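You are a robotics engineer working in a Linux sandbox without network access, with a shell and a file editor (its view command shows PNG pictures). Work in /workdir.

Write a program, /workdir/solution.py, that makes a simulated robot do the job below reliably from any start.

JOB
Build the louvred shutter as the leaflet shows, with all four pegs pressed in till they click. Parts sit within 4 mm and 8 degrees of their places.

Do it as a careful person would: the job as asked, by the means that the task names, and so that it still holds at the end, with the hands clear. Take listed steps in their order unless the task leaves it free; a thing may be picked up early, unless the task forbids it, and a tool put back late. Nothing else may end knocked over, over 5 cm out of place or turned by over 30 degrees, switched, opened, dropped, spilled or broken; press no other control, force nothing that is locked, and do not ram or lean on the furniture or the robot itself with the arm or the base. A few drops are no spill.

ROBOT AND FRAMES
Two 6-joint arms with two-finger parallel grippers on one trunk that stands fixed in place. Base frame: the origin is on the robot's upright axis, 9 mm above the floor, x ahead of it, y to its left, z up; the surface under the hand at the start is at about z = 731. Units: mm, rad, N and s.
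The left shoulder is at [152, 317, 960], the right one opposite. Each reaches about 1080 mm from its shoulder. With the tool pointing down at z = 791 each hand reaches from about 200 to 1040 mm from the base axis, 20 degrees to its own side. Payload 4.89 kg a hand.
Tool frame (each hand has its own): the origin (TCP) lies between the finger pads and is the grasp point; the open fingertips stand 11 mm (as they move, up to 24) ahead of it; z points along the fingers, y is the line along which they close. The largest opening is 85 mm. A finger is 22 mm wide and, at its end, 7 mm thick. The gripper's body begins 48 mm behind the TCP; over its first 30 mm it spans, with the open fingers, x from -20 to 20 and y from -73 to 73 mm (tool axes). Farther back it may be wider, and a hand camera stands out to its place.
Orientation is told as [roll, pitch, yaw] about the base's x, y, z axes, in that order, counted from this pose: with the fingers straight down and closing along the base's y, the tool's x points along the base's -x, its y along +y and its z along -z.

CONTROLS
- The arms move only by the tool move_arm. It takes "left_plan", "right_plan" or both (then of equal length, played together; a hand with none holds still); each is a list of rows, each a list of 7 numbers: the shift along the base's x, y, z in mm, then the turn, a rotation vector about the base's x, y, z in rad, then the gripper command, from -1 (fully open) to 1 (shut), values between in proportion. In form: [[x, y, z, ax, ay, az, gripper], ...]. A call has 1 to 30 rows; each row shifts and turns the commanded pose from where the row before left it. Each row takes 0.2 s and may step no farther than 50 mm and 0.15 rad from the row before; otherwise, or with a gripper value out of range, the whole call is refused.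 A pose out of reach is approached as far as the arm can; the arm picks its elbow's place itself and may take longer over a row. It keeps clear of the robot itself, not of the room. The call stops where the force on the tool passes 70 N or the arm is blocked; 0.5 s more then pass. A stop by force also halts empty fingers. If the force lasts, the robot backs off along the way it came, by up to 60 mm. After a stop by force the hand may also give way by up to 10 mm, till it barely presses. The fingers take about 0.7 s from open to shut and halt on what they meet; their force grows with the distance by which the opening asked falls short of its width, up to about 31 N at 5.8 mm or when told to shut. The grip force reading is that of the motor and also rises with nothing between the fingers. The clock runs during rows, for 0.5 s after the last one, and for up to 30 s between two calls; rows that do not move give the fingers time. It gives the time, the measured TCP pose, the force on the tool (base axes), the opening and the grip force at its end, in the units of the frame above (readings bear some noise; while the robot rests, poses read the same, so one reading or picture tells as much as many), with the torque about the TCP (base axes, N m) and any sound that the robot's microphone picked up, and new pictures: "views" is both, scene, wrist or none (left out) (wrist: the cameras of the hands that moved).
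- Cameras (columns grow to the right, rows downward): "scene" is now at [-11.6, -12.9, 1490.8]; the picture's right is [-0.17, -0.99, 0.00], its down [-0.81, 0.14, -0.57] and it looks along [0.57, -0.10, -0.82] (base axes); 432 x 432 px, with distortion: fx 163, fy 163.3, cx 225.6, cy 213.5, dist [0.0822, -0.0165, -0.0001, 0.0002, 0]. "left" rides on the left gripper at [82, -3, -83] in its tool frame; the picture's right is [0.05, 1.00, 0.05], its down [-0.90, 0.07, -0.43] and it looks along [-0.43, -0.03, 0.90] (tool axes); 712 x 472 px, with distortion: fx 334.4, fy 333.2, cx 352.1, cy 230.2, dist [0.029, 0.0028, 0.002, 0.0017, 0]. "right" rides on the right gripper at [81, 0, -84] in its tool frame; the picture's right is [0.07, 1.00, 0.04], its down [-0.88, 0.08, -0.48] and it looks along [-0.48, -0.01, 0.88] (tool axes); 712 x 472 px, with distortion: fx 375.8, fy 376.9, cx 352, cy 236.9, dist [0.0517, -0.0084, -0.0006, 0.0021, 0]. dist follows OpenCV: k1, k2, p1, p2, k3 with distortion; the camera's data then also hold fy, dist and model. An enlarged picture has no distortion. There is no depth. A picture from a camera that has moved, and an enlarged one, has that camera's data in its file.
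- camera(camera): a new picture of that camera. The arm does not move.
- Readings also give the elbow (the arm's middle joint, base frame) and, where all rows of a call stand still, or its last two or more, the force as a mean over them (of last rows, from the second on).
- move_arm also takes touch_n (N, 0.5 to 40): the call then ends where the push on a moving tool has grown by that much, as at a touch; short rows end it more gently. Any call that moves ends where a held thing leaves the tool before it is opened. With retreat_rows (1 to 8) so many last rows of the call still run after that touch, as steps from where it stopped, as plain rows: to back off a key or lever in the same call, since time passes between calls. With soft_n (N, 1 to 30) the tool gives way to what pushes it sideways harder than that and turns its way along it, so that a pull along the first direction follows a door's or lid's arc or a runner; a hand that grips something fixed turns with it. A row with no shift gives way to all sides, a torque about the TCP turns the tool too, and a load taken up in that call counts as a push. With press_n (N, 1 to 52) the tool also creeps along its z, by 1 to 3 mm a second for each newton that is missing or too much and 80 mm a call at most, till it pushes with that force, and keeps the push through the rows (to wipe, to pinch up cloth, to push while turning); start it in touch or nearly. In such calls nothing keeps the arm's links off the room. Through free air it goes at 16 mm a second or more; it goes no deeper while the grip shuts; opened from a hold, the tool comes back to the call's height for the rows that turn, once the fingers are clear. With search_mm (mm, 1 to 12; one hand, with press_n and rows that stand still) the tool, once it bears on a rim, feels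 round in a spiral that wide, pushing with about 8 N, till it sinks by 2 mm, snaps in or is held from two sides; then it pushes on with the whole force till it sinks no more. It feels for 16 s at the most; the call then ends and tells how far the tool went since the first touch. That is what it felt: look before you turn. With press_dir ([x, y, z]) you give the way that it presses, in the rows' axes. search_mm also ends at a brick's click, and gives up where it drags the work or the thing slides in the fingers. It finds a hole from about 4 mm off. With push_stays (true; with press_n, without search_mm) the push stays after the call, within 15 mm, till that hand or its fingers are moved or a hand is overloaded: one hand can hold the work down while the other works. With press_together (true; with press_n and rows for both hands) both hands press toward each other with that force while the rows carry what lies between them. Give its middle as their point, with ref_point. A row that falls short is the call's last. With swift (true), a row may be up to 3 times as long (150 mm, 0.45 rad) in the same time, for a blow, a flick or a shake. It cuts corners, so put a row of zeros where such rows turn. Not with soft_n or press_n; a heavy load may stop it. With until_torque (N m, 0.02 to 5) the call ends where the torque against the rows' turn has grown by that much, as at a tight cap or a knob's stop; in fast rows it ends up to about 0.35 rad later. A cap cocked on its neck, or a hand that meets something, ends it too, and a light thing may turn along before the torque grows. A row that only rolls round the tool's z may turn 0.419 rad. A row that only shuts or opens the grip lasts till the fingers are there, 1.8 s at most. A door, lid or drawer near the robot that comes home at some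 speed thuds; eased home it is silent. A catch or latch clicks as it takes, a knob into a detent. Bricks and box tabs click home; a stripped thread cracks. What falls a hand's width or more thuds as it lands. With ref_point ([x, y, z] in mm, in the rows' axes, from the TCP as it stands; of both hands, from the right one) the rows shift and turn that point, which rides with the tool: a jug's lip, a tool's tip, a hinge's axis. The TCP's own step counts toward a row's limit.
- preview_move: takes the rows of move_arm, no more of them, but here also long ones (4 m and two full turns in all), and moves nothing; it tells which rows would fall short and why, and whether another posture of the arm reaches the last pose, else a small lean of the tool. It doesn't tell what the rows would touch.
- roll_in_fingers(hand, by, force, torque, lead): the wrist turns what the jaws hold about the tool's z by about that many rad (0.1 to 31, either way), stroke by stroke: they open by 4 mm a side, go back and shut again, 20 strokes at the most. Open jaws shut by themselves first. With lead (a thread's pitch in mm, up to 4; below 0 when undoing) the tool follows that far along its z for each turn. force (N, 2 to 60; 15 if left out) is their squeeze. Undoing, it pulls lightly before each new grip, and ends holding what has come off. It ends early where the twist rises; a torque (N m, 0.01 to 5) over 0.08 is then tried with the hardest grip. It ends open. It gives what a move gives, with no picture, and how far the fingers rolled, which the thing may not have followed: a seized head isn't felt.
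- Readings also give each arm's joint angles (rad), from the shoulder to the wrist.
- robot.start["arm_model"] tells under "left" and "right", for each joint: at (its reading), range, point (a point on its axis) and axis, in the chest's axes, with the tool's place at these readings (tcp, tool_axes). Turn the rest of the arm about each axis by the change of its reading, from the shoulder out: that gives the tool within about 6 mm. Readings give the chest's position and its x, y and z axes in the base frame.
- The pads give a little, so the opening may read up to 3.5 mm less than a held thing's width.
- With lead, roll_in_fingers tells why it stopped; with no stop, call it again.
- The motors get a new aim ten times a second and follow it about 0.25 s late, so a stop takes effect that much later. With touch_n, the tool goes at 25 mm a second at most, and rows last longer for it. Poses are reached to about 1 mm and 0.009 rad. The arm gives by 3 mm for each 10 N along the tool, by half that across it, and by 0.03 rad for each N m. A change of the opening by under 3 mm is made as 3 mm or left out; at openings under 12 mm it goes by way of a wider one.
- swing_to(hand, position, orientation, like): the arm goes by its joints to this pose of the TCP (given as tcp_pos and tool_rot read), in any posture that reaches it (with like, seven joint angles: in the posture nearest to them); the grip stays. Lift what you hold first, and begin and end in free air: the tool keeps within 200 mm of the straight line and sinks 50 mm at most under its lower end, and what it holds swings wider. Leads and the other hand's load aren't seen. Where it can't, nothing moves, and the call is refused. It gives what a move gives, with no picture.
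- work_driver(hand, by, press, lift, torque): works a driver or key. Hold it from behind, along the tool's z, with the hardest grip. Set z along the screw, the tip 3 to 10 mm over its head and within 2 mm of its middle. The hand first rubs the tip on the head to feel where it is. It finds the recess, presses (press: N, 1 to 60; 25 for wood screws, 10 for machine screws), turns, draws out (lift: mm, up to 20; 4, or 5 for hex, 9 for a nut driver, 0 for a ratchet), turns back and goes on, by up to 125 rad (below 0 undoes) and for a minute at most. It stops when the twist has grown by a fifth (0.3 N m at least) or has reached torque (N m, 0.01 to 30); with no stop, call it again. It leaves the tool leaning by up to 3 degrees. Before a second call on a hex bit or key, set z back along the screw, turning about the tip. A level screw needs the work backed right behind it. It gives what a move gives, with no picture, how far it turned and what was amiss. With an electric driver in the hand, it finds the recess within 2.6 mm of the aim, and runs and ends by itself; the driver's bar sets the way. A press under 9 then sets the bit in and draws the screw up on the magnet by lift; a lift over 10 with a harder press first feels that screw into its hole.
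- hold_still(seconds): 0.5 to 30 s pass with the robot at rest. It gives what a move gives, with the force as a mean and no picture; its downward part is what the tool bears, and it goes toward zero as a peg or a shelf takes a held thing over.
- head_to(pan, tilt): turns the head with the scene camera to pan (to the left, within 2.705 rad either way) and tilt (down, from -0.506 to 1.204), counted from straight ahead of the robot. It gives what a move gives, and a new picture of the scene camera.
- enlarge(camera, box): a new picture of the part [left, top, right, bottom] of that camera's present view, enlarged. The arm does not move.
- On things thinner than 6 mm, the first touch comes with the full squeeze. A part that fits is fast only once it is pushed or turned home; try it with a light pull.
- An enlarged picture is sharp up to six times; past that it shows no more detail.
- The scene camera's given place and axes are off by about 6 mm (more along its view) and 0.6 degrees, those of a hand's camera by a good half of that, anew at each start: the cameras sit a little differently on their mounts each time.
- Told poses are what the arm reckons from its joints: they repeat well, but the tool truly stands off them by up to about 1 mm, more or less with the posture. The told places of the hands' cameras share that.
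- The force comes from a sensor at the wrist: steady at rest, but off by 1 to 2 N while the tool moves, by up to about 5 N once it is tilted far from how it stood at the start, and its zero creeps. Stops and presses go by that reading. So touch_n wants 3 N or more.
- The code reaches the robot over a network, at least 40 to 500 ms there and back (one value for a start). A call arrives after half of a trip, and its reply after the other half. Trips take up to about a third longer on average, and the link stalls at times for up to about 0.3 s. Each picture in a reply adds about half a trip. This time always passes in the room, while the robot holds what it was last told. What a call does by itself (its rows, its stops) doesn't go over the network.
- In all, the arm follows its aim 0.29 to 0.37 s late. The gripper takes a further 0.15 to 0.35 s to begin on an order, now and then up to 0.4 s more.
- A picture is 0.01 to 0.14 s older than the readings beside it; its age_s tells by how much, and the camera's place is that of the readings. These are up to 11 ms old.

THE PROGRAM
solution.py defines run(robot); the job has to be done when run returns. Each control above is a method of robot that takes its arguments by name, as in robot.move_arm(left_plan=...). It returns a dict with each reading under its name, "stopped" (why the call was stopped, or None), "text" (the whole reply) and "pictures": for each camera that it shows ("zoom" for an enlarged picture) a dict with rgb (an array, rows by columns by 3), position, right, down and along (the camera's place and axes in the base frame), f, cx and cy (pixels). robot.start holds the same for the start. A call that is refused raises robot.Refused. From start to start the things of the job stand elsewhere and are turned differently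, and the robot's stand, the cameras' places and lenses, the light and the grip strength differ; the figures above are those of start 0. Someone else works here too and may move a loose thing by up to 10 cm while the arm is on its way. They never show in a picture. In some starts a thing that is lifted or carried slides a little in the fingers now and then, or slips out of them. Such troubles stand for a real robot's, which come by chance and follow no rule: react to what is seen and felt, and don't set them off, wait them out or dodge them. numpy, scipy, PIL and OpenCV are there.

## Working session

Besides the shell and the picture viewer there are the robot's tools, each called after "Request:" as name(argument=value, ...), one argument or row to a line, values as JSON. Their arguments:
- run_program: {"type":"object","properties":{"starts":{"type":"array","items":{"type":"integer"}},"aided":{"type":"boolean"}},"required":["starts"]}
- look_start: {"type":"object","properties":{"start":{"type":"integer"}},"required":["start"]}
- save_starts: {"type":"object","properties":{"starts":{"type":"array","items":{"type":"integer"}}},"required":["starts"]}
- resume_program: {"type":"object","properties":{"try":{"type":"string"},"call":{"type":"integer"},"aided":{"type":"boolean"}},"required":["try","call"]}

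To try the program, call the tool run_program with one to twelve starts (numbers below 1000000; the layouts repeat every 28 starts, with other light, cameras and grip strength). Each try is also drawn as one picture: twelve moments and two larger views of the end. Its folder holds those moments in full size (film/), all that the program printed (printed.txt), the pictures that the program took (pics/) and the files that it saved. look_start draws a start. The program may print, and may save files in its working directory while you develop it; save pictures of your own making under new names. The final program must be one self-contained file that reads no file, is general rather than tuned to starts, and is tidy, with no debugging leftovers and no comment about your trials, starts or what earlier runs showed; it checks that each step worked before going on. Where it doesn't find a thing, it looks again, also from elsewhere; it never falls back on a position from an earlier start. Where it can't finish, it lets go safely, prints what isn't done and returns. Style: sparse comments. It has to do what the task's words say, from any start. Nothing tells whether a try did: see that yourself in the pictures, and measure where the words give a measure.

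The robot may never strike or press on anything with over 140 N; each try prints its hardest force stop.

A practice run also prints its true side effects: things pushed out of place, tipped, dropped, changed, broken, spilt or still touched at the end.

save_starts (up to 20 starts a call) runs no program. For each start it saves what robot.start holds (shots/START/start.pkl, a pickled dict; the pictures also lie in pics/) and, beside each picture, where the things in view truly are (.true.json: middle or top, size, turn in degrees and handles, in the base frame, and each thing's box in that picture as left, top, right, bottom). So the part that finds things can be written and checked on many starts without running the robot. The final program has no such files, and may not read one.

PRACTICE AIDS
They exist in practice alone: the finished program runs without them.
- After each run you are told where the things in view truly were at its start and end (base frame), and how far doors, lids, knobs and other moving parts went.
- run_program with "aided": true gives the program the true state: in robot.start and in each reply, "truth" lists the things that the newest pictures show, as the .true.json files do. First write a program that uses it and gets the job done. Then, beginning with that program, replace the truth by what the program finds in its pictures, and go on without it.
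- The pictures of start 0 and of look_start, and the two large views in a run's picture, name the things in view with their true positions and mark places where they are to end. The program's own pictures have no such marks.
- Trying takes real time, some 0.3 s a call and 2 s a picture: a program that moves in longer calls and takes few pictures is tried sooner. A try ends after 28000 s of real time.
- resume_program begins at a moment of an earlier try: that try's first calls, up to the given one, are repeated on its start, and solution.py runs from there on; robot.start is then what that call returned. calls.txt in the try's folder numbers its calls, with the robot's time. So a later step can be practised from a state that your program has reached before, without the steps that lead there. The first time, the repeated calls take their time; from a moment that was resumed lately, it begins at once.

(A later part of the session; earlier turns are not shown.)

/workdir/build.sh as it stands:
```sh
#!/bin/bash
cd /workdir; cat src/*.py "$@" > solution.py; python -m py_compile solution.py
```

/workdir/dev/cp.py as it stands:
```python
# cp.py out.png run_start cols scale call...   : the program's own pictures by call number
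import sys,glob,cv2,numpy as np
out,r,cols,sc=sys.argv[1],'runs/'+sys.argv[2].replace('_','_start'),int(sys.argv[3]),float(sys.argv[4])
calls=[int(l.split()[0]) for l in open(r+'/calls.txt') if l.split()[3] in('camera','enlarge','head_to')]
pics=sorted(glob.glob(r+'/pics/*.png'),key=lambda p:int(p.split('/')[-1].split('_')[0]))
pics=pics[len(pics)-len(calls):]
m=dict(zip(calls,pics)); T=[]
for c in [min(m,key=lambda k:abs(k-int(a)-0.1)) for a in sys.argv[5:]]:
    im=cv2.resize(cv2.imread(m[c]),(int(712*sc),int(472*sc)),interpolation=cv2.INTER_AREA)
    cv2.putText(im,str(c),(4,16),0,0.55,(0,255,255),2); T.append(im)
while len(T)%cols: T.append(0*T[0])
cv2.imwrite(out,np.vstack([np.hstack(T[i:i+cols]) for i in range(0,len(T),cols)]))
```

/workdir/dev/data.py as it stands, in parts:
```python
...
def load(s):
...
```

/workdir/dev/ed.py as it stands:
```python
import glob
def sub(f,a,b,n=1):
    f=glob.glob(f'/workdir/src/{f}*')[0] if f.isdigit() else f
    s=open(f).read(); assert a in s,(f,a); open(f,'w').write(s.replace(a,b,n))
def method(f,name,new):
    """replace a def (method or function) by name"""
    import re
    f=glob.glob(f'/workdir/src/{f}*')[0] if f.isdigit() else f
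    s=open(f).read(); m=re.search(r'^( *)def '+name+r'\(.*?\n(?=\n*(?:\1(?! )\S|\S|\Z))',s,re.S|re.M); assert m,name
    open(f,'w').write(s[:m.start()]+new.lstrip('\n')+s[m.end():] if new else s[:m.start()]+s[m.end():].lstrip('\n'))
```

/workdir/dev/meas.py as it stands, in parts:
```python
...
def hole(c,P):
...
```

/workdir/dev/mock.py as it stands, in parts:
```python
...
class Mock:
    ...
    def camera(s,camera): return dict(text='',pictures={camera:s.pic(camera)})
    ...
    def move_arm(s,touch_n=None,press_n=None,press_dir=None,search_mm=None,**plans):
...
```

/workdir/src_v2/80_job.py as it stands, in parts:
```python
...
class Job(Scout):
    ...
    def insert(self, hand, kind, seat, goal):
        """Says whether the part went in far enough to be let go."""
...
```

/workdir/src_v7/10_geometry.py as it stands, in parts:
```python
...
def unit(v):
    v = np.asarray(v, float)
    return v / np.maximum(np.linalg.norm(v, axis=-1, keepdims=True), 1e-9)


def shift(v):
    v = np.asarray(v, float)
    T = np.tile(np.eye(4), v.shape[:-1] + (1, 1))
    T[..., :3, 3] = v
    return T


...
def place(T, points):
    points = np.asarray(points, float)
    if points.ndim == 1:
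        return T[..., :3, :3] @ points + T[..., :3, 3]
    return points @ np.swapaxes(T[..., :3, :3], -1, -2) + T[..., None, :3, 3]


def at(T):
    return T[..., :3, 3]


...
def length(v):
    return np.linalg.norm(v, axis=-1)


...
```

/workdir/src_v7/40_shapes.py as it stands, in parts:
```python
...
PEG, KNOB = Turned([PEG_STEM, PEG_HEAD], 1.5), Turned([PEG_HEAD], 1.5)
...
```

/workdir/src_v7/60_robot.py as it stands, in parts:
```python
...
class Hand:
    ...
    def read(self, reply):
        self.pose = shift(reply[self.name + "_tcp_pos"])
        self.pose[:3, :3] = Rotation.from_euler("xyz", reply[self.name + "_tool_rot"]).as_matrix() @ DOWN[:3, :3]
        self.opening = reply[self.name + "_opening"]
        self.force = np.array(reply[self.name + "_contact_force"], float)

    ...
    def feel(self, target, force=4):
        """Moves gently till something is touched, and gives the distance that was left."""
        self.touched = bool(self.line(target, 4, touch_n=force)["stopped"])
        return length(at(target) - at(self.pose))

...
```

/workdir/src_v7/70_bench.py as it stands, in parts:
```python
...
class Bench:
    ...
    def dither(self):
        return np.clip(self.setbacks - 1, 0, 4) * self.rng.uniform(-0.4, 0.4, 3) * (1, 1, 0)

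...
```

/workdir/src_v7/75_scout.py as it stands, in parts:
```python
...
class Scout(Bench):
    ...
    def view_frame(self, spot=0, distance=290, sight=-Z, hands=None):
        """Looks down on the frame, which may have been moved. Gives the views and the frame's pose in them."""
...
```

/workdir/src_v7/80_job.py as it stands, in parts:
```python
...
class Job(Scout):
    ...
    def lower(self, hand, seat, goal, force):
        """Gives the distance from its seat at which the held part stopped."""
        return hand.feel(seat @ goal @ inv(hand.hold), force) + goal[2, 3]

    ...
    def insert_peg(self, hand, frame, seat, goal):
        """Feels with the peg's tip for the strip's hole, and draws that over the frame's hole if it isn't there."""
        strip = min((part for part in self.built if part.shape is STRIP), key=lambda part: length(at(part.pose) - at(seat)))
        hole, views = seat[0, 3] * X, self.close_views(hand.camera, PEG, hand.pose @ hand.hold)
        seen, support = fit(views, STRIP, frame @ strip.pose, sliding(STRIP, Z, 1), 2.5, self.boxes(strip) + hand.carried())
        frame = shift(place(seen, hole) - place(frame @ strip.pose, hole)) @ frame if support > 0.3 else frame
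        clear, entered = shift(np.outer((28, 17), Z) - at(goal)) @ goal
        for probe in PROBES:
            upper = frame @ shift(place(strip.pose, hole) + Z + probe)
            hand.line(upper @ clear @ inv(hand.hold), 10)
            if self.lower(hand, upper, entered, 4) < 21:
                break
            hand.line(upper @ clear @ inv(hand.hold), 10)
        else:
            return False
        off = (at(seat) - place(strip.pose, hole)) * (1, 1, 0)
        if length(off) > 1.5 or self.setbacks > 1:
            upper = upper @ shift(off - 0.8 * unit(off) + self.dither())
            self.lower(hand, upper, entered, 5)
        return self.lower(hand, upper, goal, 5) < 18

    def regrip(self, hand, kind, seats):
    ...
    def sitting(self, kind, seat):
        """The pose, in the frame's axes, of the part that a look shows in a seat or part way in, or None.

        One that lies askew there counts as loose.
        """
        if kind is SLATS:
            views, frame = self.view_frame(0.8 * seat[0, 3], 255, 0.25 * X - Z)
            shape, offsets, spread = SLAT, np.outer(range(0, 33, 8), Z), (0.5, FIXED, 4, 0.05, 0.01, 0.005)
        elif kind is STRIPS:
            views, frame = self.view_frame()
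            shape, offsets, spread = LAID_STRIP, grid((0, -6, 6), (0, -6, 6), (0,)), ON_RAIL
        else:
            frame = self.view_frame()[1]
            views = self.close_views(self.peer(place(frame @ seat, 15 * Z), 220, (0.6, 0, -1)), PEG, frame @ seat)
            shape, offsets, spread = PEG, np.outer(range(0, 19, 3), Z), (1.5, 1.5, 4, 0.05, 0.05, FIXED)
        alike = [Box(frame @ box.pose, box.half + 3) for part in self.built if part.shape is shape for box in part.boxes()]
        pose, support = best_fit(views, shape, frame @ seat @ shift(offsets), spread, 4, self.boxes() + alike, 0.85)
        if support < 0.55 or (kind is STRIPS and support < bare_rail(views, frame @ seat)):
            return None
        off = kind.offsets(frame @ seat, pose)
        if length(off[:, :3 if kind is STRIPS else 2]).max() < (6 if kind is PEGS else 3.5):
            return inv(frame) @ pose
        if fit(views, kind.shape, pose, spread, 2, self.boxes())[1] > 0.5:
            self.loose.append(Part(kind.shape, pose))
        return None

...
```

View /workdir/v/a.png

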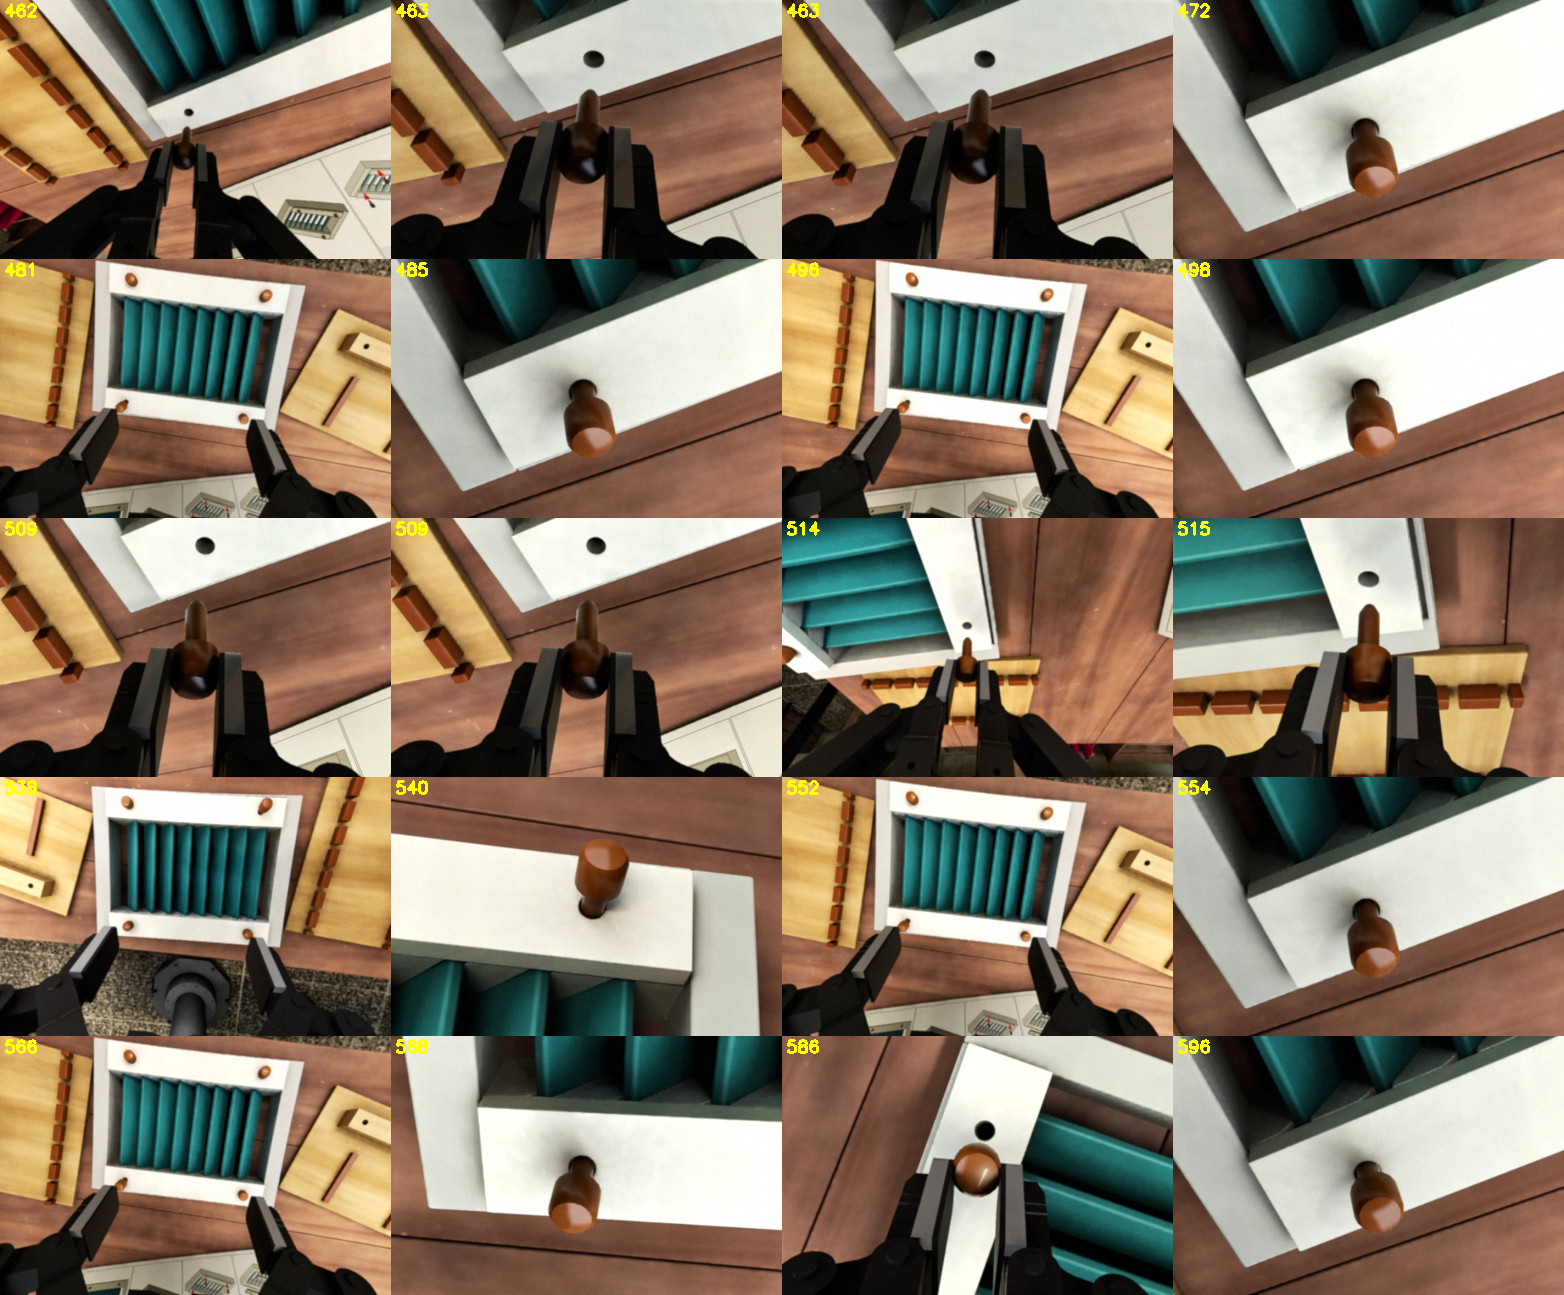

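```bash
cd /workdir && cat dev/presses.py; cat > dev/pegoff.py <<'E'
import sys,glob,re,numpy as np
rows=[]
for r in sorted(sum((glob.glob(f'runs/{a}_*') for a in sys.argv[1:]),[])):
    done=0; strip=None; d=None; st=None
    try: L=open(r+'/log.txt').read().split('\n')
    except FileNotFoundError: continue
    for i,l in enumerate(L):
        if 'DONE' in l: done=int(l.split()[-1])
        num=lambda s:np.array(re.findall(r'-?\d+\.?\d*',s),float)
        if 'fit sitting PEG' in l:
            d=num(l.split(' d ')[1])
            k=i+1; res=''
            while k<len(L) and 'DONE' not in L[k] and 'SETBACK' not in L[k]:
                if 'PRESS' in L[k]: res+='S' if 'snap' in L[k] else '-'
                k+=1
            side=(-1,1)[(done-10)%2]
            if res: rows.append((r[5:],done-10,d[0],d[1]*side,d[2],res))
A=np.array([r[1:5] for r in rows])
for k in range(4):
    B=A[A[:,0]==k]; print(k,len(B),'x %.2f+-%.2f outward %.2f+-%.2f z %.1f+-%.1f'%(B[:,1].mean(),B[:,1].std(),B[:,2].mean(),B[:,2].std(),B[:,3].mean(),B[:,3].std()))
for r in rows:
    if not r[5].endswith('S') or r[3]<-1.9: print(r[0],r[1],np.round(r[2:5],1),r[5])
import collections; print(collections.Counter(r[5] for r in rows))
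E
python dev/pegoff.py 023 024 027 029; python - <<'E'
import glob
for r in sorted(glob.glob('/workdir/runs/028_*')):
    L=[l.split() for l in open(r+'/calls.txt')]; t=[0]+[float(l[1]) for l in L]
    s=''.join('P' if l[3]=='move_arm' and 3.55<b-a<4.35 else 'm' if l[3]=='move_arm' else l[3][0] for l,a,b in zip(L,t,t[1:]))
    import re; print(r[-4:],len(L),re.findall(r'c[mP]+e[mP]+?m(P+)mm',s))
E
```

```text
import sys,glob,re,numpy as np
for run in sys.argv[1:]:
  for r in sorted(glob.glob(f'runs/{run}_*')):
    L=open(r+'/log.txt').read().split('\n'); out=[]; 
    for i,l in enumerate(L):
        if 'fit sitting PEG' in l and 'true' in l:
            v=[np.array(x.split(),float) for x in re.findall(r'\[([-\d. ]+)\]',l)]; t=v[0]+v[2]
        if 'PRESS' in l and 'PRESS' not in L[i-1] and not('PRESS' in L[i-2] and 'heard' in L[i-1]):
            k=i; seq=''
            while 'PRESS' in L[k] or 'heard' in L[k]:
                if 'PRESS' in L[k]: seq+='S' if 'snap' in L[k] else '-'
                elif 'PRESS' not in L[k+1]: seq+='R'
                k+=1
            F=np.array(re.search(r'F\[([-\d. ]+)\]',l).group(1).split(),float)
            out.append(f"{seq}(o{np.hypot(*t[:2]):.1f} z{t[2]:.0f} f{np.hypot(*F[:2]):.0f})")
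    print(r[5:8],r[14:],' '.join(out))
0 39 x 0.13+-0.67 outward -0.59+-0.99 z 10.2+-3.1
1 47 x 0.38+-0.91 outward 0.57+-1.00 z 10.3+-4.3
2 44 x 0.31+-0.87 outward -0.51+-0.80 z 10.1+-2.8
3 42 x 0.12+-0.87 outward 0.48+-0.83 z 11.3+-3.8
023_start407 1 [-0.1 -0.1 19.7] -
023_start407 1 [ 2.   1.6 12.2] -
023_start407 3 [-1.8  0.5  1.7] -
023_start407 3 [ 0.7  2.7 19.4] -
023_start407 3 [ 0.4  1.8 13. ] -
023_start409 2 [ 0.3 -1.3  6.1] -
023_start409 2 [ 1.4 -2.2  9.7] -
023_start409 2 [ 1.7 -1.  10. ] -
023_start409 2 [3.3 0.7 6.4] -
023_start409 2 [ 0.7  0.1 10.8] -
023_start409 2 [ 0.1  0.1 10.8] -
023_start409 2 [ 0.3  0.3 11.6] -
024_start402 1 [-0.7  0.9  4.8] ---
024_start402 1 [ 1.  -0.1  7.6] ---
024_start402 1 [ 1.8 -2.6  5.6] ---
024_start402 1 [ 1.5 -0.9  9.3] ---
024_start420 1 [-0.8  0.6 11.6] ---
024_start420 1 [-0.7  1.  12.9] ---
Counter({'S': 153, '-': 12, '---': 6, '-S': 1})
2016 416 ['PP', 'P', 'P', 'P']
2017 433 ['P', 'PP', 'P', 'P']
2018 510 ['PP', 'PP', 'P', 'P']
2019 603 ['P', 'P', 'P', 'PPP', 'PPP', 'PPP', 'PPP', 'P']
2020 423 ['PP', 'P', 'P', 'P']
2021 476 ['P', 'PP', 'P', 'P']
2022 435 ['P', 'P', 'P', 'P']
2023 443 ['P', 'PPP', 'PPP', 'P', 'PPP', 'PPP']
2024 451 ['P', 'P', 'P', 'P']
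2025 419 ['P', 'PP', 'P', 'P']
2026 451 ['P', 'P', 'P', 'P']
2027 422 ['P', 'P', 'P', 'P']
```

```bash
cd /workdir && cat > dev/tm.py <<'E'
# tm.py run_start from [to] : call durations
import sys
L=[l.split() for l in open('runs/'+sys.argv[1].replace('_','_start')+'/calls.txt')]
out=[];t0=0
for l in L:
    n,t,name=int(l[0]),float(l[1]),l[3]
    if int(sys.argv[2])<=n<=int((sys.argv+[9999])[3]): out.append({'move_arm':f'{t-t0:.1f}','camera':f'C{n}','enlarge':f'E{n}'}.get(name,name))
    t0=t
print(' '.join(out))
E
python dev/tm.py 028_2023 290
```

```text
E290 2.0 2.5 1.5 1.9 E295 6.2 E297 C298 E299 1.4 1.3 1.6 1.5 1.3 4.7 C306 3.6 E308 5.1 4.3 2.1 3.7 1.7 1.5 4.3 C316 13.1 4.9 E319 1.6 E321 2.0 2.5 1.5 1.9 E326 5.8 E328 C329 E330 1.4 1.3 1.1 1.5 1.3 4.9 C337 3.3 E339 2.9 2.3 3.7 3.7 3.7 1.7 1.5 3.9 C348 2.1 C350 3.3 E352 2.9 2.3 3.7 3.7 3.7 1.7 1.5 3.9 C361 3.3 C363 3.0 E365 3.3 E367 3.3 E369 3.3 E371 8.7 E373 1.6 E375 2.0 2.5 1.9 1.9 E380 5.6 E382 C383 E384 1.4 1.3 1.8 1.5 1.3 4.5 C391 3.5 E393 3.0 2.5 3.7 1.7 1.5 4.1 C400 6.8 E402 1.6 E404 2.0 2.5 1.7 1.9 E409 3.6 E411 C412 E413 1.4 1.3 1.5 1.5 1.3 4.2 C420 3.2 E422 2.9 2.3 3.7 3.7 3.7 1.7 1.5 3.7 C431 2.1 C433 3.2 E435 3.0 2.3 3.7 3.7 3.7 1.7 1.5 3.9
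```

```bash
cd /workdir && python dev/cp.py v/b.png 028_2023 4 0.55 308 339 352 361 393 422 435 433
```

```text
(no output)
```

View /workdir/v/b.png

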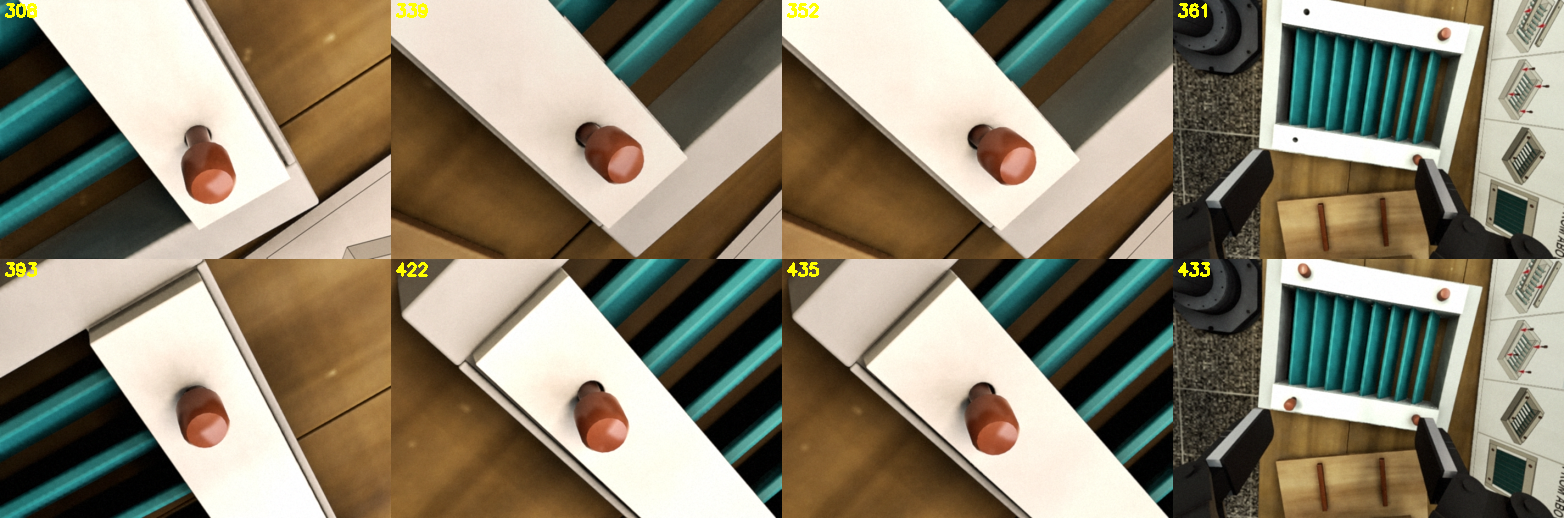

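```bash
cd /workdir; cat > dev/xpress.py <<'E'
import numpy as np
np.set_printoptions(precision=1,suppress=True,linewidth=200)
def run(robot):
    s=robot.start
    h=min(('left','right'),key=lambda h:s[h+'_tcp_pos'][2])
    def truth():
        T=robot.camera(camera='scene')['truth']+robot.camera(camera=h)['truth']
        f=[t for t in T if t['name'].endswith('frame')][0]
        p=min((t for t in T if t['name'].endswith('peg')),key=lambda t:np.linalg.norm(np.subtract(t['centre'],s[h+'_tcp_pos'])))
        st=min((t for t in T if t['name'].endswith('strip')),key=lambda t:np.linalg.norm(np.subtract(t['centre'],s[h+'_tcp_pos'])))
        return f,st,p
    for t in truth(): print(t)
    print(h,s[h+'_tcp_pos'],s[h+'_tool_rot'],s[h+'_contact_force'])
    def mv(tag,rows,**k):
        r=robot.move_arm(**{h+'_plan':[list(map(float,x))+[0,0,0,1] for x in rows]},**k)
        print(tag,r[h+'_tcp_pos'],r[h+'_contact_force'],r.get('heard'),r['stopped'],[t['centre'] for t in truth()])
    for f in (20,52,52): mv(f,[(0,0,0)]*15,press_n=f,press_dir=[0,0,-1])
    mv('up',[(0,0,4)]*5)
E
cp dev/xpress.py solution.py
```

```text
(no output)
```

Request:
resume_program(
  try="028_start2023",
  call=341,
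  aided=true,
)

```text
start 2023: the program ran to its end; ended at 666 s after 14 calls; force stops 0; side effects: sh peg3 is still touched; picture: runs/030_start2023/film.png
truly, at the start (base frame, mm): white shutter frame middle [830.0, -34.0, 762.0], turned -169.0 degrees; teal slat middle [742.0, 445.0, 769.0], turned 100.0 degrees; teal slat middle [748.0, 409.0, 769.0], turned 100.0 degrees; teal slat middle [755.0, 374.0, 769.0], turned 100.0 degrees; teal slat middle [761.0, 338.0, 769.0], turned 100.0 degrees; teal slat middle [768.0, 303.0, 769.0], turned 100.0 degrees; teal slat middle [764.0, 265.0, 769.0], turned 100.0 degrees; teal slat middle [781.0, 232.0, 769.0], turned 100.0 degrees; teal slat middle [787.0, 197.0, 769.0], turned 100.0 degrees; white cover strip middle [874.0, -245.0, 763.0], turned -159.0 degrees; white cover strip middle [890.0, -327.0, 763.0], turned 17.0 degrees; wooden peg middle [907.0, -386.0, 771.0], turned -10.0 degrees; wooden peg middle [961.0, -362.0, 771.0], turned -49.0 degrees; wooden peg middle [739.0, -227.0, 747.0], turned -87.0 degrees; slat board middle [765.0, 321.0, 751.0], turned -80.0 degrees; pink wrapped soap middle [860.0, 623.0, 749.0], turned -90.0 degrees
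truly, at the end (base frame, mm): white shutter frame middle [830.0, -34.0, 762.0], turned -169.0 degrees; teal slat middle [846.0, -31.0, 762.0], turned 11.0 degrees; teal slat middle [934.0, -15.0, 762.0], turned 11.0 degrees; teal slat middle [875.0, -25.0, 762.0], turned 11.0 degrees; teal slat middle [816.0, -37.0, 762.0], turned 11.0 degrees; teal slat middle [728.0, -54.0, 762.0], turned 11.0 degrees; teal slat middle [757.0, -48.0, 762.0], turned 11.0 degrees; teal slat middle [905.0, -21.0, 762.0], turned 11.0 degrees; teal slat middle [786.0, -41.0, 762.0], turned 11.0 degrees; white cover strip middle [848.0, -127.0, 787.0], turned -169.0 degrees; white cover strip middle [813.0, 61.0, 787.0], turned 10.0 degrees; wooden peg middle [947.0, -109.0, 789.0], turned -138.0 degrees; folded red t-shirt middle [627.0, 697.0, 771.0], turned -75.0 degrees; folded red t-shirt middle [639.0, 692.0, 749.0], turned -78.0 degrees; shutter leaflet middle [1135.0, 20.0, 872.0], turned -71.0 degrees; peg board middle [911.0, -324.0, 757.0], turned -66.0 degrees
{'name': 'white shutter frame', 'centre': [830.0, -34.0, 762.0], 'size': [320.0, 240.0, 46.0], 'yaw': -169.0, 'tilt': 0, 'foot_top_z': [739.0, 785.0]}
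{'name': 'white cover strip', 'centre': [847.0, -129.0, 787.0], 'size': [270.0, 40.0, 12.0], 'yaw': -169.0, 'tilt': 0, 'foot_top_z': [781.0, 793.0]}
{'name': 'wooden peg', 'centre': [946.0, -109.0, 800.0], 'size': [16.0, 16.0, 38.0], 'yaw': -139.0, 'tilt': 11, 'foot_top_z': [779.0, 821.0]}
right [949.1, -106.1, 845.0] [0.002, -0.344, 0.264] [-1.4, -0.5, 1.3]
20 [949.7, -106.4, 844.5] [-2.2, -1.4, 21.0] None None [[830.0, -34.0, 762.0], [847.0, -129.0, 787.0], [947.0, -109.0, 800.0]]
52 [949.7, -106.4, 844.2] [-8.8, -3.6, 52.7] None None [[830.0, -34.0, 762.0], [847.0, -129.0, 788.0], [947.0, -109.0, 800.0]]
52 [949.8, -106.2, 844.1] [-8.8, -3.6, 52.7] None None [[830.0, -34.0, 762.0], [847.0, -129.0, 788.0], [947.0, -109.0, 800.0]]
up [949.1, -107.2, 834.1] [-2.4, -2.7, 6.3] snap None [[830.0, -34.0, 762.0], [848.0, -127.0, 787.0], [947.0, -109.0, 789.0]]
```

```bash
cd /workdir && cat > dev/pegoff.py <<'E'
import sys,glob,re,numpy as np
num=lambda s:np.array(re.findall(r'-?\d+\.?\d*',s),float)
rows=[]
for r in sorted(sum((glob.glob(f'runs/{a}_*') for a in sys.argv[1:]),[])):
    done=0; last=None
    try: L=open(r+'/log.txt').read().split('\n')
    except FileNotFoundError: continue
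    for i,l in enumerate(L):
        if 'DONE' in l: done=int(l.split()[-1])
        if done>=10 and ' feel ' in l and 'load' in l: last=num(l.split('feel left')[1])
        if 'fit sitting PEG' in l and last is not None:
            k=i+1; res=''
            while k<len(L) and 'DONE' not in L[k] and 'SETBACK' not in L[k]:
                if 'PRESS' in L[k]: res+='S' if 'snap' in L[k] else '-'
                k+=1
            import pickle
            n=int(l[1:].split()[0]); D=pickle.load(open(f'{r}/f{n:03d}_sitting.pkl','rb'))
            c=[t for t in D['truth'] if t['name'].endswith('peg') and np.linalg.norm(t['centre']-D['P'][:3,3])<20]
            tilt,z=(c[0]['tilt'],c[0]['centre'][2]-D['table']-49) if c else (-1,-1)
            if res: rows.append((last[8]-49,f"z{last[8]-49:.0f}/l{-last[2]:.0f}/F{last[5]:.0f}/o{abs(last[7])-96:.1f}>t{tilt},z{z:.0f}{res}"))
            last=None
print(' '.join(s for _,s in sorted(rows)))
E
python dev/pegoff.py 024 027 029
```

```text
z0/l0/F6/o-0.6>t-1,z-1--- z8/l2/F4/o-0.6>t1,z8S z8/l2/F5/o-0.9>t5,z9-S z8/l2/F-0/o0.1>t1,z9S z8/l2/F1/o0.6>t1,z9S z8/l2/F2/o1.5>t4,z9S z9/l2/F3/o-0.5>t1,z9S z9/l2/F4/o3.1>t4,z9S z9/l2/F6/o-0.5>t1,z8S z9/l3/F1/o-1.2>t1,z9S z9/l2/F2/o1.1>t0,z9S z9/l3/F-0/o-1.5>t1,z9S z9/l2/F-1/o-1.1>t1,z9S z9/l3/F6/o-0.2>t1,z8S z9/l2/F1/o-1.1>t0,z9S z9/l2/F3/o1.2>t1,z10S z9/l2/F4/o0.9>t1,z10S z9/l3/F0/o-0.2>t1,z8S z9/l3/F5/o-0.9>t0,z10S z9/l2/F6/o0.0>t1,z9S z9/l3/F1/o-0.6>t0,z9S z9/l3/F1/o-1.1>t2,z10S z9/l2/F5/o0.2>t0,z9S z10/l4/F-0/o0.6>t2,z9S z10/l2/F4/o0.7>t1,z10S z12/l-1/F-2/o-0.7>t1,z12S z12/l6/F-3/o1.5>t0,z13S z12/l-0/F-2/o-0.4>t1,z11S z12/l6/F-5/o-0.9>t2,z13S z12/l6/F-4/o0.8>t2,z13S z12/l-0/F2/o-1.7>t7,z13--- z12/l6/F-4/o0.1>t3,z14S z12/l7/F-5/o-0.1>t1,z13S z12/l-0/F-1/o0.6>t2,z12S z12/l0/F-1/o0.9>t4,z11S z12/l6/F-4/o-0.5>t2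,z14S z12/l6/F-4/o0.8>t1,z14S z12/l6/F-4/o0.8>t2,z13S z12/l6/F-5/o-0.6>t1,z14S z12/l6/F-5/o1.7>t0,z14S z12/l6/F-5/o-0.8>t1,z14S z13/l6/F-5/o0.5>t2,z14S z13/l6/F-4/o-0.2>t1,z13S z13/l6/F-4/o0.1>t2,z13S z13/l6/F-4/o-1.0>t1,z13S z13/l1/F3/o0.3>t2,z12S z13/l6/F-4/o-0.3>t0,z13S z13/l6/F-6/o-1.4>t2,z14S z13/l1/F3/o0.0>t3,z13S z13/l6/F-4/o-0.7>t2,z14S z13/l7/F-4/o0.2>t2,z14S z13/l7/F-4/o0.6>t3,z13S z13/l6/F-4/o0.7>t1,z14S z13/l7/F-3/o-0.9>t1,z14S z13/l1/F4/o0.0>t0,z14S z13/l6/F-4/o-0.2>t1,z14S z13/l7/F-4/o-0.5>t1,z13S z13/l7/F-4/o0.1>t2,z14S z13/l7/F-4/o0.6>t2,z14S z13/l7/F-5/o0.0>t3,z14S z14/l1/F3/o0.4>t1,z13S z14/l1/F-1/o-2.7>t7,z12S z14/l1/F5/o0.3>t2,z13S z14/l7/F-2/o-0.7>t3,z15S z14/l7/F-3/o-0.6>t1,z15S z14/l8/F-3/o-0.5>t1,z14S z14/l2/F6/o-0.8>t1,z16S z14/l7/F-4/o0.7>t2,z14S z14/l8/F-3/o-0.4>t0,z14S z14/l2/F4/o-0.6>t3,z13S z14/l2/F5/o-0.3>t2,z14S z14/l8/F-4/o-0.7>t1,z15S z14/l2/F1/o-0.2>t1,z15S z14/l2/F2/o-0.9>t8,z15S z14/l2/F4/o0.6>t3,z17S z14/l2/F3/o0.7>t2,z16S z14/l2/F4/o0.4>t4,z15S z15/l2/F4/o1.2>t4,z14S z15/l3/F5/o-0.5>t1,z15S z15/l-0/F-0/o-0.5>t0,z12--- z15/l0/F1/o-0.7>t1,z15S z15/l2/F6/o-1.0>t1,z16S z15/l3/F5/o0.5>t3,z15S z15/l8/F0/o-0.5>t1,z15S z15/l2/F4/o1.1>t8,z13S z15/l3/F-0/o1.2>t1,z15S z15/l3/F-0/o1.4>t3,z16S z15/l3/F4/o-0.1>t0,z18S z15/l3/F5/o-0.6>t3,z16S z15/l9/F1/o0.8>t2,z16S z15/l1/F2/o-0.3>t0,z16S z15/l2/F5/o-1.0>t7,z10S z15/l9/F1/o0.3>t3,z18S z16/l3/F-0/o-0.9>t2,z17S z16/l3/F5/o1.5>t2,z17S z16/l4/F0/o0.2>t3,z18S z16/l3/F-1/o1.3>t3,z15S z16/l3/F4/o-0.4>t1,z16S z16/l-0/F-2/o-0.6>t2,z17S z16/l3/F-1/o-0.6>t1,z17S z16/l0/F5/o-0.2>t2,z17S z16/l3/F-1/o1.1>t4,z16S
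```

```bash
cd /workdir && python dev/tm.py 028_2019 470 480; python dev/tm.py 028_2019 538 548; python - <<'E'
s=open('dev/xpress.py').read()
a=s.index('    for f in (20,52,52)')
s=s[:a]+'''    for f in (20,52): mv(f,[(0,0,0)]*15,press_n=f,press_dir=[0,0,-1])
    for R in (2,3,4):
        a=np.arange(13)*np.pi/6
        p=np.r_[[[0,0,0]],np.c_[R*np.cos(a),R*np.sin(a),0*a],[[0,0,0]]*3]
        mv(f'rock{R}',np.diff(p,axis=0),press_n=30,press_dir=[0,0,-1])
    mv('up',[(0,0,4)]*15)
'''
s=s.replace("[t['centre'] for t in truth()])","[(t['centre'],t['tilt']) for t in truth()])").replace("for t in truth(): print(t)","print([(t['centre'],t['tilt'],t['yaw']) for t in truth()])")
open('dev/xpress.py','w').write(s)
E
cp dev/xpress.py solution.py
```

```text
C470 3.1 E472 2.0 2.3 3.8 3.7 3.8 1.7 1.6 2.6
C538 2.5 E540 5.9 2.3 3.8 3.8 3.7 1.9 1.1 1.6
```

Request:
resume_program(
  try="028_start2023",
  call=341,
  aided=true,
)

```text
start 2023: the program ran to its end; ended at 677 s after 20 calls; force stops 0; side effects: none; picture: runs/031_start2023/film.png
truly, at the start (base frame, mm): white shutter frame middle [830.0, -34.0, 762.0], turned -169.0 degrees; teal slat middle [742.0, 445.0, 769.0], turned 100.0 degrees; teal slat middle [748.0, 409.0, 769.0], turned 100.0 degrees; teal slat middle [755.0, 374.0, 769.0], turned 100.0 degrees; teal slat middle [761.0, 338.0, 769.0], turned 100.0 degrees; teal slat middle [768.0, 303.0, 769.0], turned 100.0 degrees; teal slat middle [764.0, 265.0, 769.0], turned 100.0 degrees; teal slat middle [781.0, 232.0, 769.0], turned 100.0 degrees; teal slat middle [787.0, 197.0, 769.0], turned 100.0 degrees; white cover strip middle [874.0, -245.0, 763.0], turned -159.0 degrees; white cover strip middle [890.0, -327.0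, 763.0], turned 17.0 degrees; wooden peg middle [907.0, -386.0, 771.0], turned -10.0 degrees; wooden peg middle [961.0, -362.0, 771.0], turned -49.0 degrees; wooden peg middle [739.0, -227.0, 747.0], turned -87.0 degrees; slat board middle [765.0, 321.0, 751.0], turned -80.0 degrees; pink wrapped soap middle [860.0, 623.0, 749.0], turned -90.0 degrees
truly, at the end (base frame, mm): white shutter frame middle [832.0, -34.0, 762.0], turned -169.0 degrees; teal slat middle [847.0, -31.0, 762.0], turned 11.0 degrees; teal slat middle [936.0, -15.0, 762.0], turned 11.0 degrees; teal slat middle [876.0, -25.0, 762.0], turned 11.0 degrees; teal slat middle [818.0, -38.0, 762.0], turned 11.0 degrees; teal slat middle [729.0, -55.0, 762.0], turned 11.0 degrees; teal slat middle [759.0, -49.0, 762.0], turned 11.0 degrees; teal slat middle [906.0, -20.0, 762.0], turned 11.0 degrees; teal slat middle [788.0, -42.0, 762.0], turned 11.0 degrees; white cover strip middle [851.0, -128.0, 787.0], turned -169.0 degrees; white cover strip middle [814.0, 60.0, 787.0], turned 11.0 degrees; wooden peg middle [912.0, 79.0, 789.0], turned 121.0 degrees; wooden peg middle [948.0, -109.0, 789.0], turned -139.0 degrees; folded red t-shirt middle [627.0, 697.0, 771.0], turned -75.0 degrees; folded red t-shirt middle [639.0, 692.0, 749.0], turned -78.0 degrees; shutter leaflet middle [1135.0, 20.0, 872.0], turned -71.0 degrees
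[([830.0, -34.0, 762.0], 0, -169.0), ([847.0, -129.0, 787.0], 0, -169.0), ([946.0, -109.0, 800.0], 11, -139.0)]
right [949.1, -106.1, 845.0] [0.002, -0.344, 0.264] [-1.4, -0.5, 1.3]
20 [949.7, -106.4, 844.5] [-2.2, -1.4, 21.0] None None [([830.0, -34.0, 762.0], 0), ([847.0, -129.0, 787.0], 0), ([947.0, -109.0, 800.0], 11)]
52 [949.7, -106.4, 844.2] [-9.1, -3.3, 52.5] None None [([830.0, -34.0, 762.0], 0), ([847.0, -129.0, 788.0], 0), ([947.0, -109.0, 800.0], 12)]
rock2 [949.9, -106.2, 844.3] [-4.7, -2.1, 30.7] None None [([830.0, -34.0, 762.0], 0), ([847.0, -129.0, 788.0], 0), ([947.0, -109.0, 800.0], 12)]
rock3 [950.0, -106.3, 844.3] [-1.8, -1.3, 29.6] None None [([830.0, -34.0, 762.0], 0), ([847.0, -129.0, 788.0], 0), ([947.0, -109.0, 800.0], 11)]
rock4 [949.3, -108.5, 833.0] [-5.3, -5.9, 29.6] snap None [([832.0, -34.0, 762.0], 0), ([851.0, -128.0, 787.0], 0), ([948.0, -109.0, 789.0], 1)]
up [948.2, -105.8, 873.6] [-0.7, -0.9, -0.1] None None [([832.0, -34.0, 762.0], 0), ([851.0, -128.0, 787.0], 0), ([948.0, -109.0, 789.0], 1)]
```

Request:
resume_program(
  try="028_start2019",
  call=474,
  aided=true,
)

```text
start 2019: the program ran to its end; ended at 995 s after 20 calls; force stops 0; side effects: none; picture: runs/032_start2019/film.png
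truly, at the start (base frame, mm): white shutter frame middle [734.0, 147.0, 753.0], turned -79.0 degrees; teal slat middle [686.0, -151.0, 760.0], turned -176.0 degrees; teal slat middle [721.0, -149.0, 760.0], turned -176.0 degrees; teal slat middle [757.0, -146.0, 760.0], turned -176.0 degrees; teal slat middle [793.0, -144.0, 760.0], turned -176.0 degrees; teal slat middle [829.0, -142.0, 760.0], turned -176.0 degrees; teal slat middle [865.0, -140.0, 760.0], turned -176.0 degrees; teal slat middle [901.0, -137.0, 760.0], turned -176.0 degrees; teal slat middle [937.0, -135.0, 760.0], turned -176.0 degrees; white cover strip middle [777.0, 487.0, 754.0], turned 84.0 degrees; white cover strip middle [706.0, 478.0, 754.0], turned 81.0 degrees; wooden peg middle [652.0, 531.0, 761.0], turned 174.0 degrees; wooden peg middle [646.0, 471.0, 761.0], turned -82.0 degrees; peg board middle [704.0, 495.0, 748.0], turned 174.0 degrees
truly, at the end (base frame, mm): white shutter frame middle [733.0, 148.0, 753.0], turned -79.0 degrees; teal slat middle [724.0, 193.0, 752.0], turned -79.0 degrees; teal slat middle [731.0, 164.0, 752.0], turned -79.0 degrees; teal slat middle [746.0, 75.0, 752.0], turned 101.0 degrees; teal slat middle [753.0, 46.0, 752.0], turned 101.0 degrees; teal slat middle [736.0, 134.0, 752.0], turned -79.0 degrees; teal slat middle [742.0, 105.0, 752.0], turned 101.0 degrees; teal slat middle [719.0, 222.0, 752.0], turned 101.0 degrees; teal slat middle [713.0, 252.0, 752.0], turned 101.0 degrees; white cover strip middle [638.0, 129.0, 778.0], turned -79.0 degrees; white cover strip middle [826.0, 166.0, 778.0], turned 100.0 degrees; wooden peg middle [846.0, 68.0, 791.0], turned -140.0 degrees; slat board middle [816.0, -143.0, 742.0], turned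 4.0 degrees; shutter leaflet middle [1074.0, 250.0, 863.0], turned -65.0 degrees
[([733.0, 148.0, 753.0], 0, -79.0), ([826.0, 166.0, 778.0], 0, 100.0), ([846.0, 68.0, 791.0], 10, -137.0)]
left [854.3, 66.7, 835.6] [0.002, -0.176, -0.261] [1.3, 0.5, 1.6]
20 [855.1, 65.6, 835.3] [-2.4, -0.4, 18.7] None None [([733.0, 148.0, 753.0], 0), ([826.0, 166.0, 778.0], 0), ([846.0, 67.0, 791.0], 11)]
52 [855.3, 65.1, 835.0] [-6.3, 1.8, 52.1] None None [([733.0, 148.0, 753.0], 0), ([826.0, 166.0, 778.0], 0), ([846.0, 67.0, 791.0], 12)]
rock2 [856.5, 65.0, 835.0] [1.3, -0.5, 31.7] None None [([733.0, 148.0, 753.0], 0), ([826.0, 166.0, 778.0], 0), ([846.0, 67.0, 791.0], 11)]
rock3 [858.6, 66.4, 834.5] [7.1, 0.2, 31.0] None None [([733.0, 148.0, 753.0], 0), ([826.0, 166.0, 778.0], 0), ([847.0, 68.0, 791.0], 13)]
rock4 [858.7, 66.7, 834.5] [7.4, -0.3, 30.9] None None [([733.0, 148.0, 753.0], 0), ([827.0, 166.0, 778.0], 0), ([847.0, 68.0, 791.0], 13)]
up [854.4, 66.3, 875.5] [0.5, 0.4, 0.2] None None [([733.0, 148.0, 753.0], 0), ([826.0, 166.0, 778.0], 0), ([846.0, 68.0, 791.0], 10)]
```

```bash
cd /workdir && python dev/tm.py 028_2019 463 470; python dev/tm.py 028_2019 528 538; python dev/tm.py 028_2023 330 337; python dev/tm.py 028_2023 413 420; python - <<'E'
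s=open('dev/xpress.py').read()
a=s.index('    for f in (20,52)')
s=s[:a]+'''    print(s['stopped'],s[h+'_opening'])
    mv('lower',[(0,0,-3)]*2,touch_n=5)
    r=mv('search',[(0,0,0)]*3,press_n=12,press_dir=[0,0,-1],search_mm=4)
    print(r['text'][-500:])
'''
s=s.replace("for t in truth()])\n    print(s['st","for t in truth()])\n        return r\n    print(s['st")
open('dev/xpress.py','w').write(s)
E
cp dev/xpress.py solution.py; tail -9 solution.py
```

```text
E463 1.4 1.4 1.5 1.3 1.4 2.6 C470
0.9 1.5 1.0 0.9 1.4 0.9 1.5 1.6 1.4 3.6 C538
E330 1.4 1.3 1.1 1.5 1.3 4.9 C337
E413 1.4 1.3 1.5 1.5 1.3 4.2 C420
    print(h,s[h+'_tcp_pos'],s[h+'_tool_rot'],s[h+'_contact_force'])
    def mv(tag,rows,**k):
        r=robot.move_arm(**{h+'_plan':[list(map(float,x))+[0,0,0,1] for x in rows]},**k)
        print(tag,r[h+'_tcp_pos'],r[h+'_contact_force'],r.get('heard'),r['stopped'],[(t['centre'],t['tilt']) for t in truth()])
        return r
    print(s['stopped'],s[h+'_opening'])
    mv('lower',[(0,0,-3)]*2,touch_n=5)
    r=mv('search',[(0,0,0)]*3,press_n=12,press_dir=[0,0,-1],search_mm=4)
    print(r['text'][-500:])
```

Request:
resume_program(
  try="028_start2019",
  call=466,
  aided=true,
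)

```text
start 2019: the program ran to its end; ended at 975 s after 8 calls; force stops 0; side effects: sh peg3 is still touched; picture: runs/033_start2019/film.png
truly, at the start (base frame, mm): white shutter frame middle [734.0, 147.0, 753.0], turned -79.0 degrees; teal slat middle [686.0, -151.0, 760.0], turned -176.0 degrees; teal slat middle [721.0, -149.0, 760.0], turned -176.0 degrees; teal slat middle [757.0, -146.0, 760.0], turned -176.0 degrees; teal slat middle [793.0, -144.0, 760.0], turned -176.0 degrees; teal slat middle [829.0, -142.0, 760.0], turned -176.0 degrees; teal slat middle [865.0, -140.0, 760.0], turned -176.0 degrees; teal slat middle [901.0, -137.0, 760.0], turned -176.0 degrees; teal slat middle [937.0, -135.0, 760.0], turned -176.0 degrees; white cover strip middle [777.0, 487.0, 754.0], turned 84.0 degrees; white cover strip middle [706.0, 478.0, 754.0], turned 81.0 degrees; wooden peg middle [652.0, 531.0, 761.0], turned 174.0 degrees; wooden peg middle [646.0, 471.0, 761.0], turned -82.0 degrees; peg board middle [704.0, 495.0, 748.0], turned 174.0 degrees
truly, at the end (base frame, mm): white shutter frame middle [733.0, 148.0, 753.0], turned -79.0 degrees; teal slat middle [724.0, 192.0, 752.0], turned -79.0 degrees; teal slat middle [730.0, 163.0, 752.0], turned -79.0 degrees; teal slat middle [746.0, 74.0, 752.0], turned 101.0 degrees; teal slat middle [752.0, 45.0, 752.0], turned 101.0 degrees; teal slat middle [735.0, 134.0, 752.0], turned -79.0 degrees; teal slat middle [741.0, 104.0, 752.0], turned 101.0 degrees; teal slat middle [719.0, 222.0, 752.0], turned 101.0 degrees; teal slat middle [713.0, 251.0, 752.0], turned 101.0 degrees; white cover strip middle [638.0, 129.0, 778.0], turned -79.0 degrees; white cover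 strip middle [825.0, 164.0, 778.0], turned 100.0 degrees; wooden peg middle [844.0, 65.0, 791.0], turned -133.0 degrees; slat board middle [816.0, -143.0, 742.0], turned 4.0 degrees; shutter leaflet middle [1074.0, 250.0, 863.0], turned -65.0 degrees
[([733.0, 148.0, 753.0], 0, -79.0), ([826.0, 166.0, 778.0], 0, 100.0), ([843.0, 68.0, 791.0], 1, -137.0)]
left [841.2, 68.9, 820.9] [-0.005, -0.173, -0.326] [0.8, 0.7, 1.5]
stopped in row 3 (left hand): the force on the tool changed by as much as was asked; the commanded pose now lies on the row's line, as far along as the tool got 16.0
lower [841.3, 68.9, 820.9] [0.8, 0.4, 1.4] None stopped in row 2 (left hand): the force on the tool changed by as much as was asked; the commanded pose now lies on the row's line, as far along as the tool got [([733.0, 148.0, 753.0], 0), ([826.0, 166.0, 778.0], 0), ([843.0, 68.0, 791.0], 0)]
search [843.4, 65.2, 815.5] [2.4, 1.9, 7.9] None None [([733.0, 148.0, 753.0], 0), ([825.0, 164.0, 778.0], 0), ([844.0, 65.0, 791.0], 11)]
0.2, -0.3, 0.2]
right_mean force: [-0.14, -0.1, 0.12]
right_moment: [0.07, -0.03, -0.04]
right_opening: 17.6
right_finger_force: 0.0
right_joint angles: [-0.449, 0.358, 0.0, 1.674, 2.03, 1.567, -0.002]
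right_elbow: [197.3, -478.1, 1357.9]
left joints allow a turn about the tool's z of: [2.967, -2.967]
the left tool went since the first touch: [1.9, -3.6, -5.5]
chest position: [-0.0, -0.1, 960.1]
chest axes: [[1.0, 0.0, 0.0002], [0.0, 1.0, 0.0], [-0.0002, 0.0, 1.0]]
head pan, tilt: [0.155, 0.757]
```

```bash
cd /workdir && python - <<'E'
import sys; sys.path.insert(0,'dev')
from ed import *
sub('80','''        off = (at(seat) - place(strip.pose, hole)) * (1, 1, 0)
        if length(off) > 1.5 or self.setbacks > 1:
            upper = upper @ shift(off - 0.8 * unit(off) + self.dither())
            self.lower(hand, upper, entered, 5)
        return self.lower(hand, upper, goal, 5) < 18
''','''        start, to_lip = at(hand.pose), (at(seat) - place(strip.pose, hole)) * (1, 1, 0) + 2 * np.sign(seat[1, 3]) * Y
        hand.feel(shift(frame[:3, :3] @ (to_lip + self.dither())) @ hand.pose)
        return self.lower(hand, shift((at(hand.pose) - start) * (1, 1, 0) - 2 * Z) @ upper, goal, 5) < 20
''')
sub('80','''"""Feels with the peg's tip for the strip's hole, and draws that over the frame's hole if it isn't there."""''','''"""Feels with the peg's tip for the strip's hole, and draws the strip against the rail's lip, where the holes line up."""''')
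sub('80','''        views, frame = self.view_frame()
        guesses = [strip.pose,''','''        views, frame = self.view_frame(hole[0] / 2)
        guesses = [strip.pose,''')
E
./build.sh dev/debug.py; export OMP_NUM_THREADS=1 OPENBLAS_NUM_THREADS=1; timeout 560 python dev/mock.py 3 2>&1 | tail -3 | cut -c1-200
```

```text
3 (8, 2, 4) 285c 144p 140s  
```

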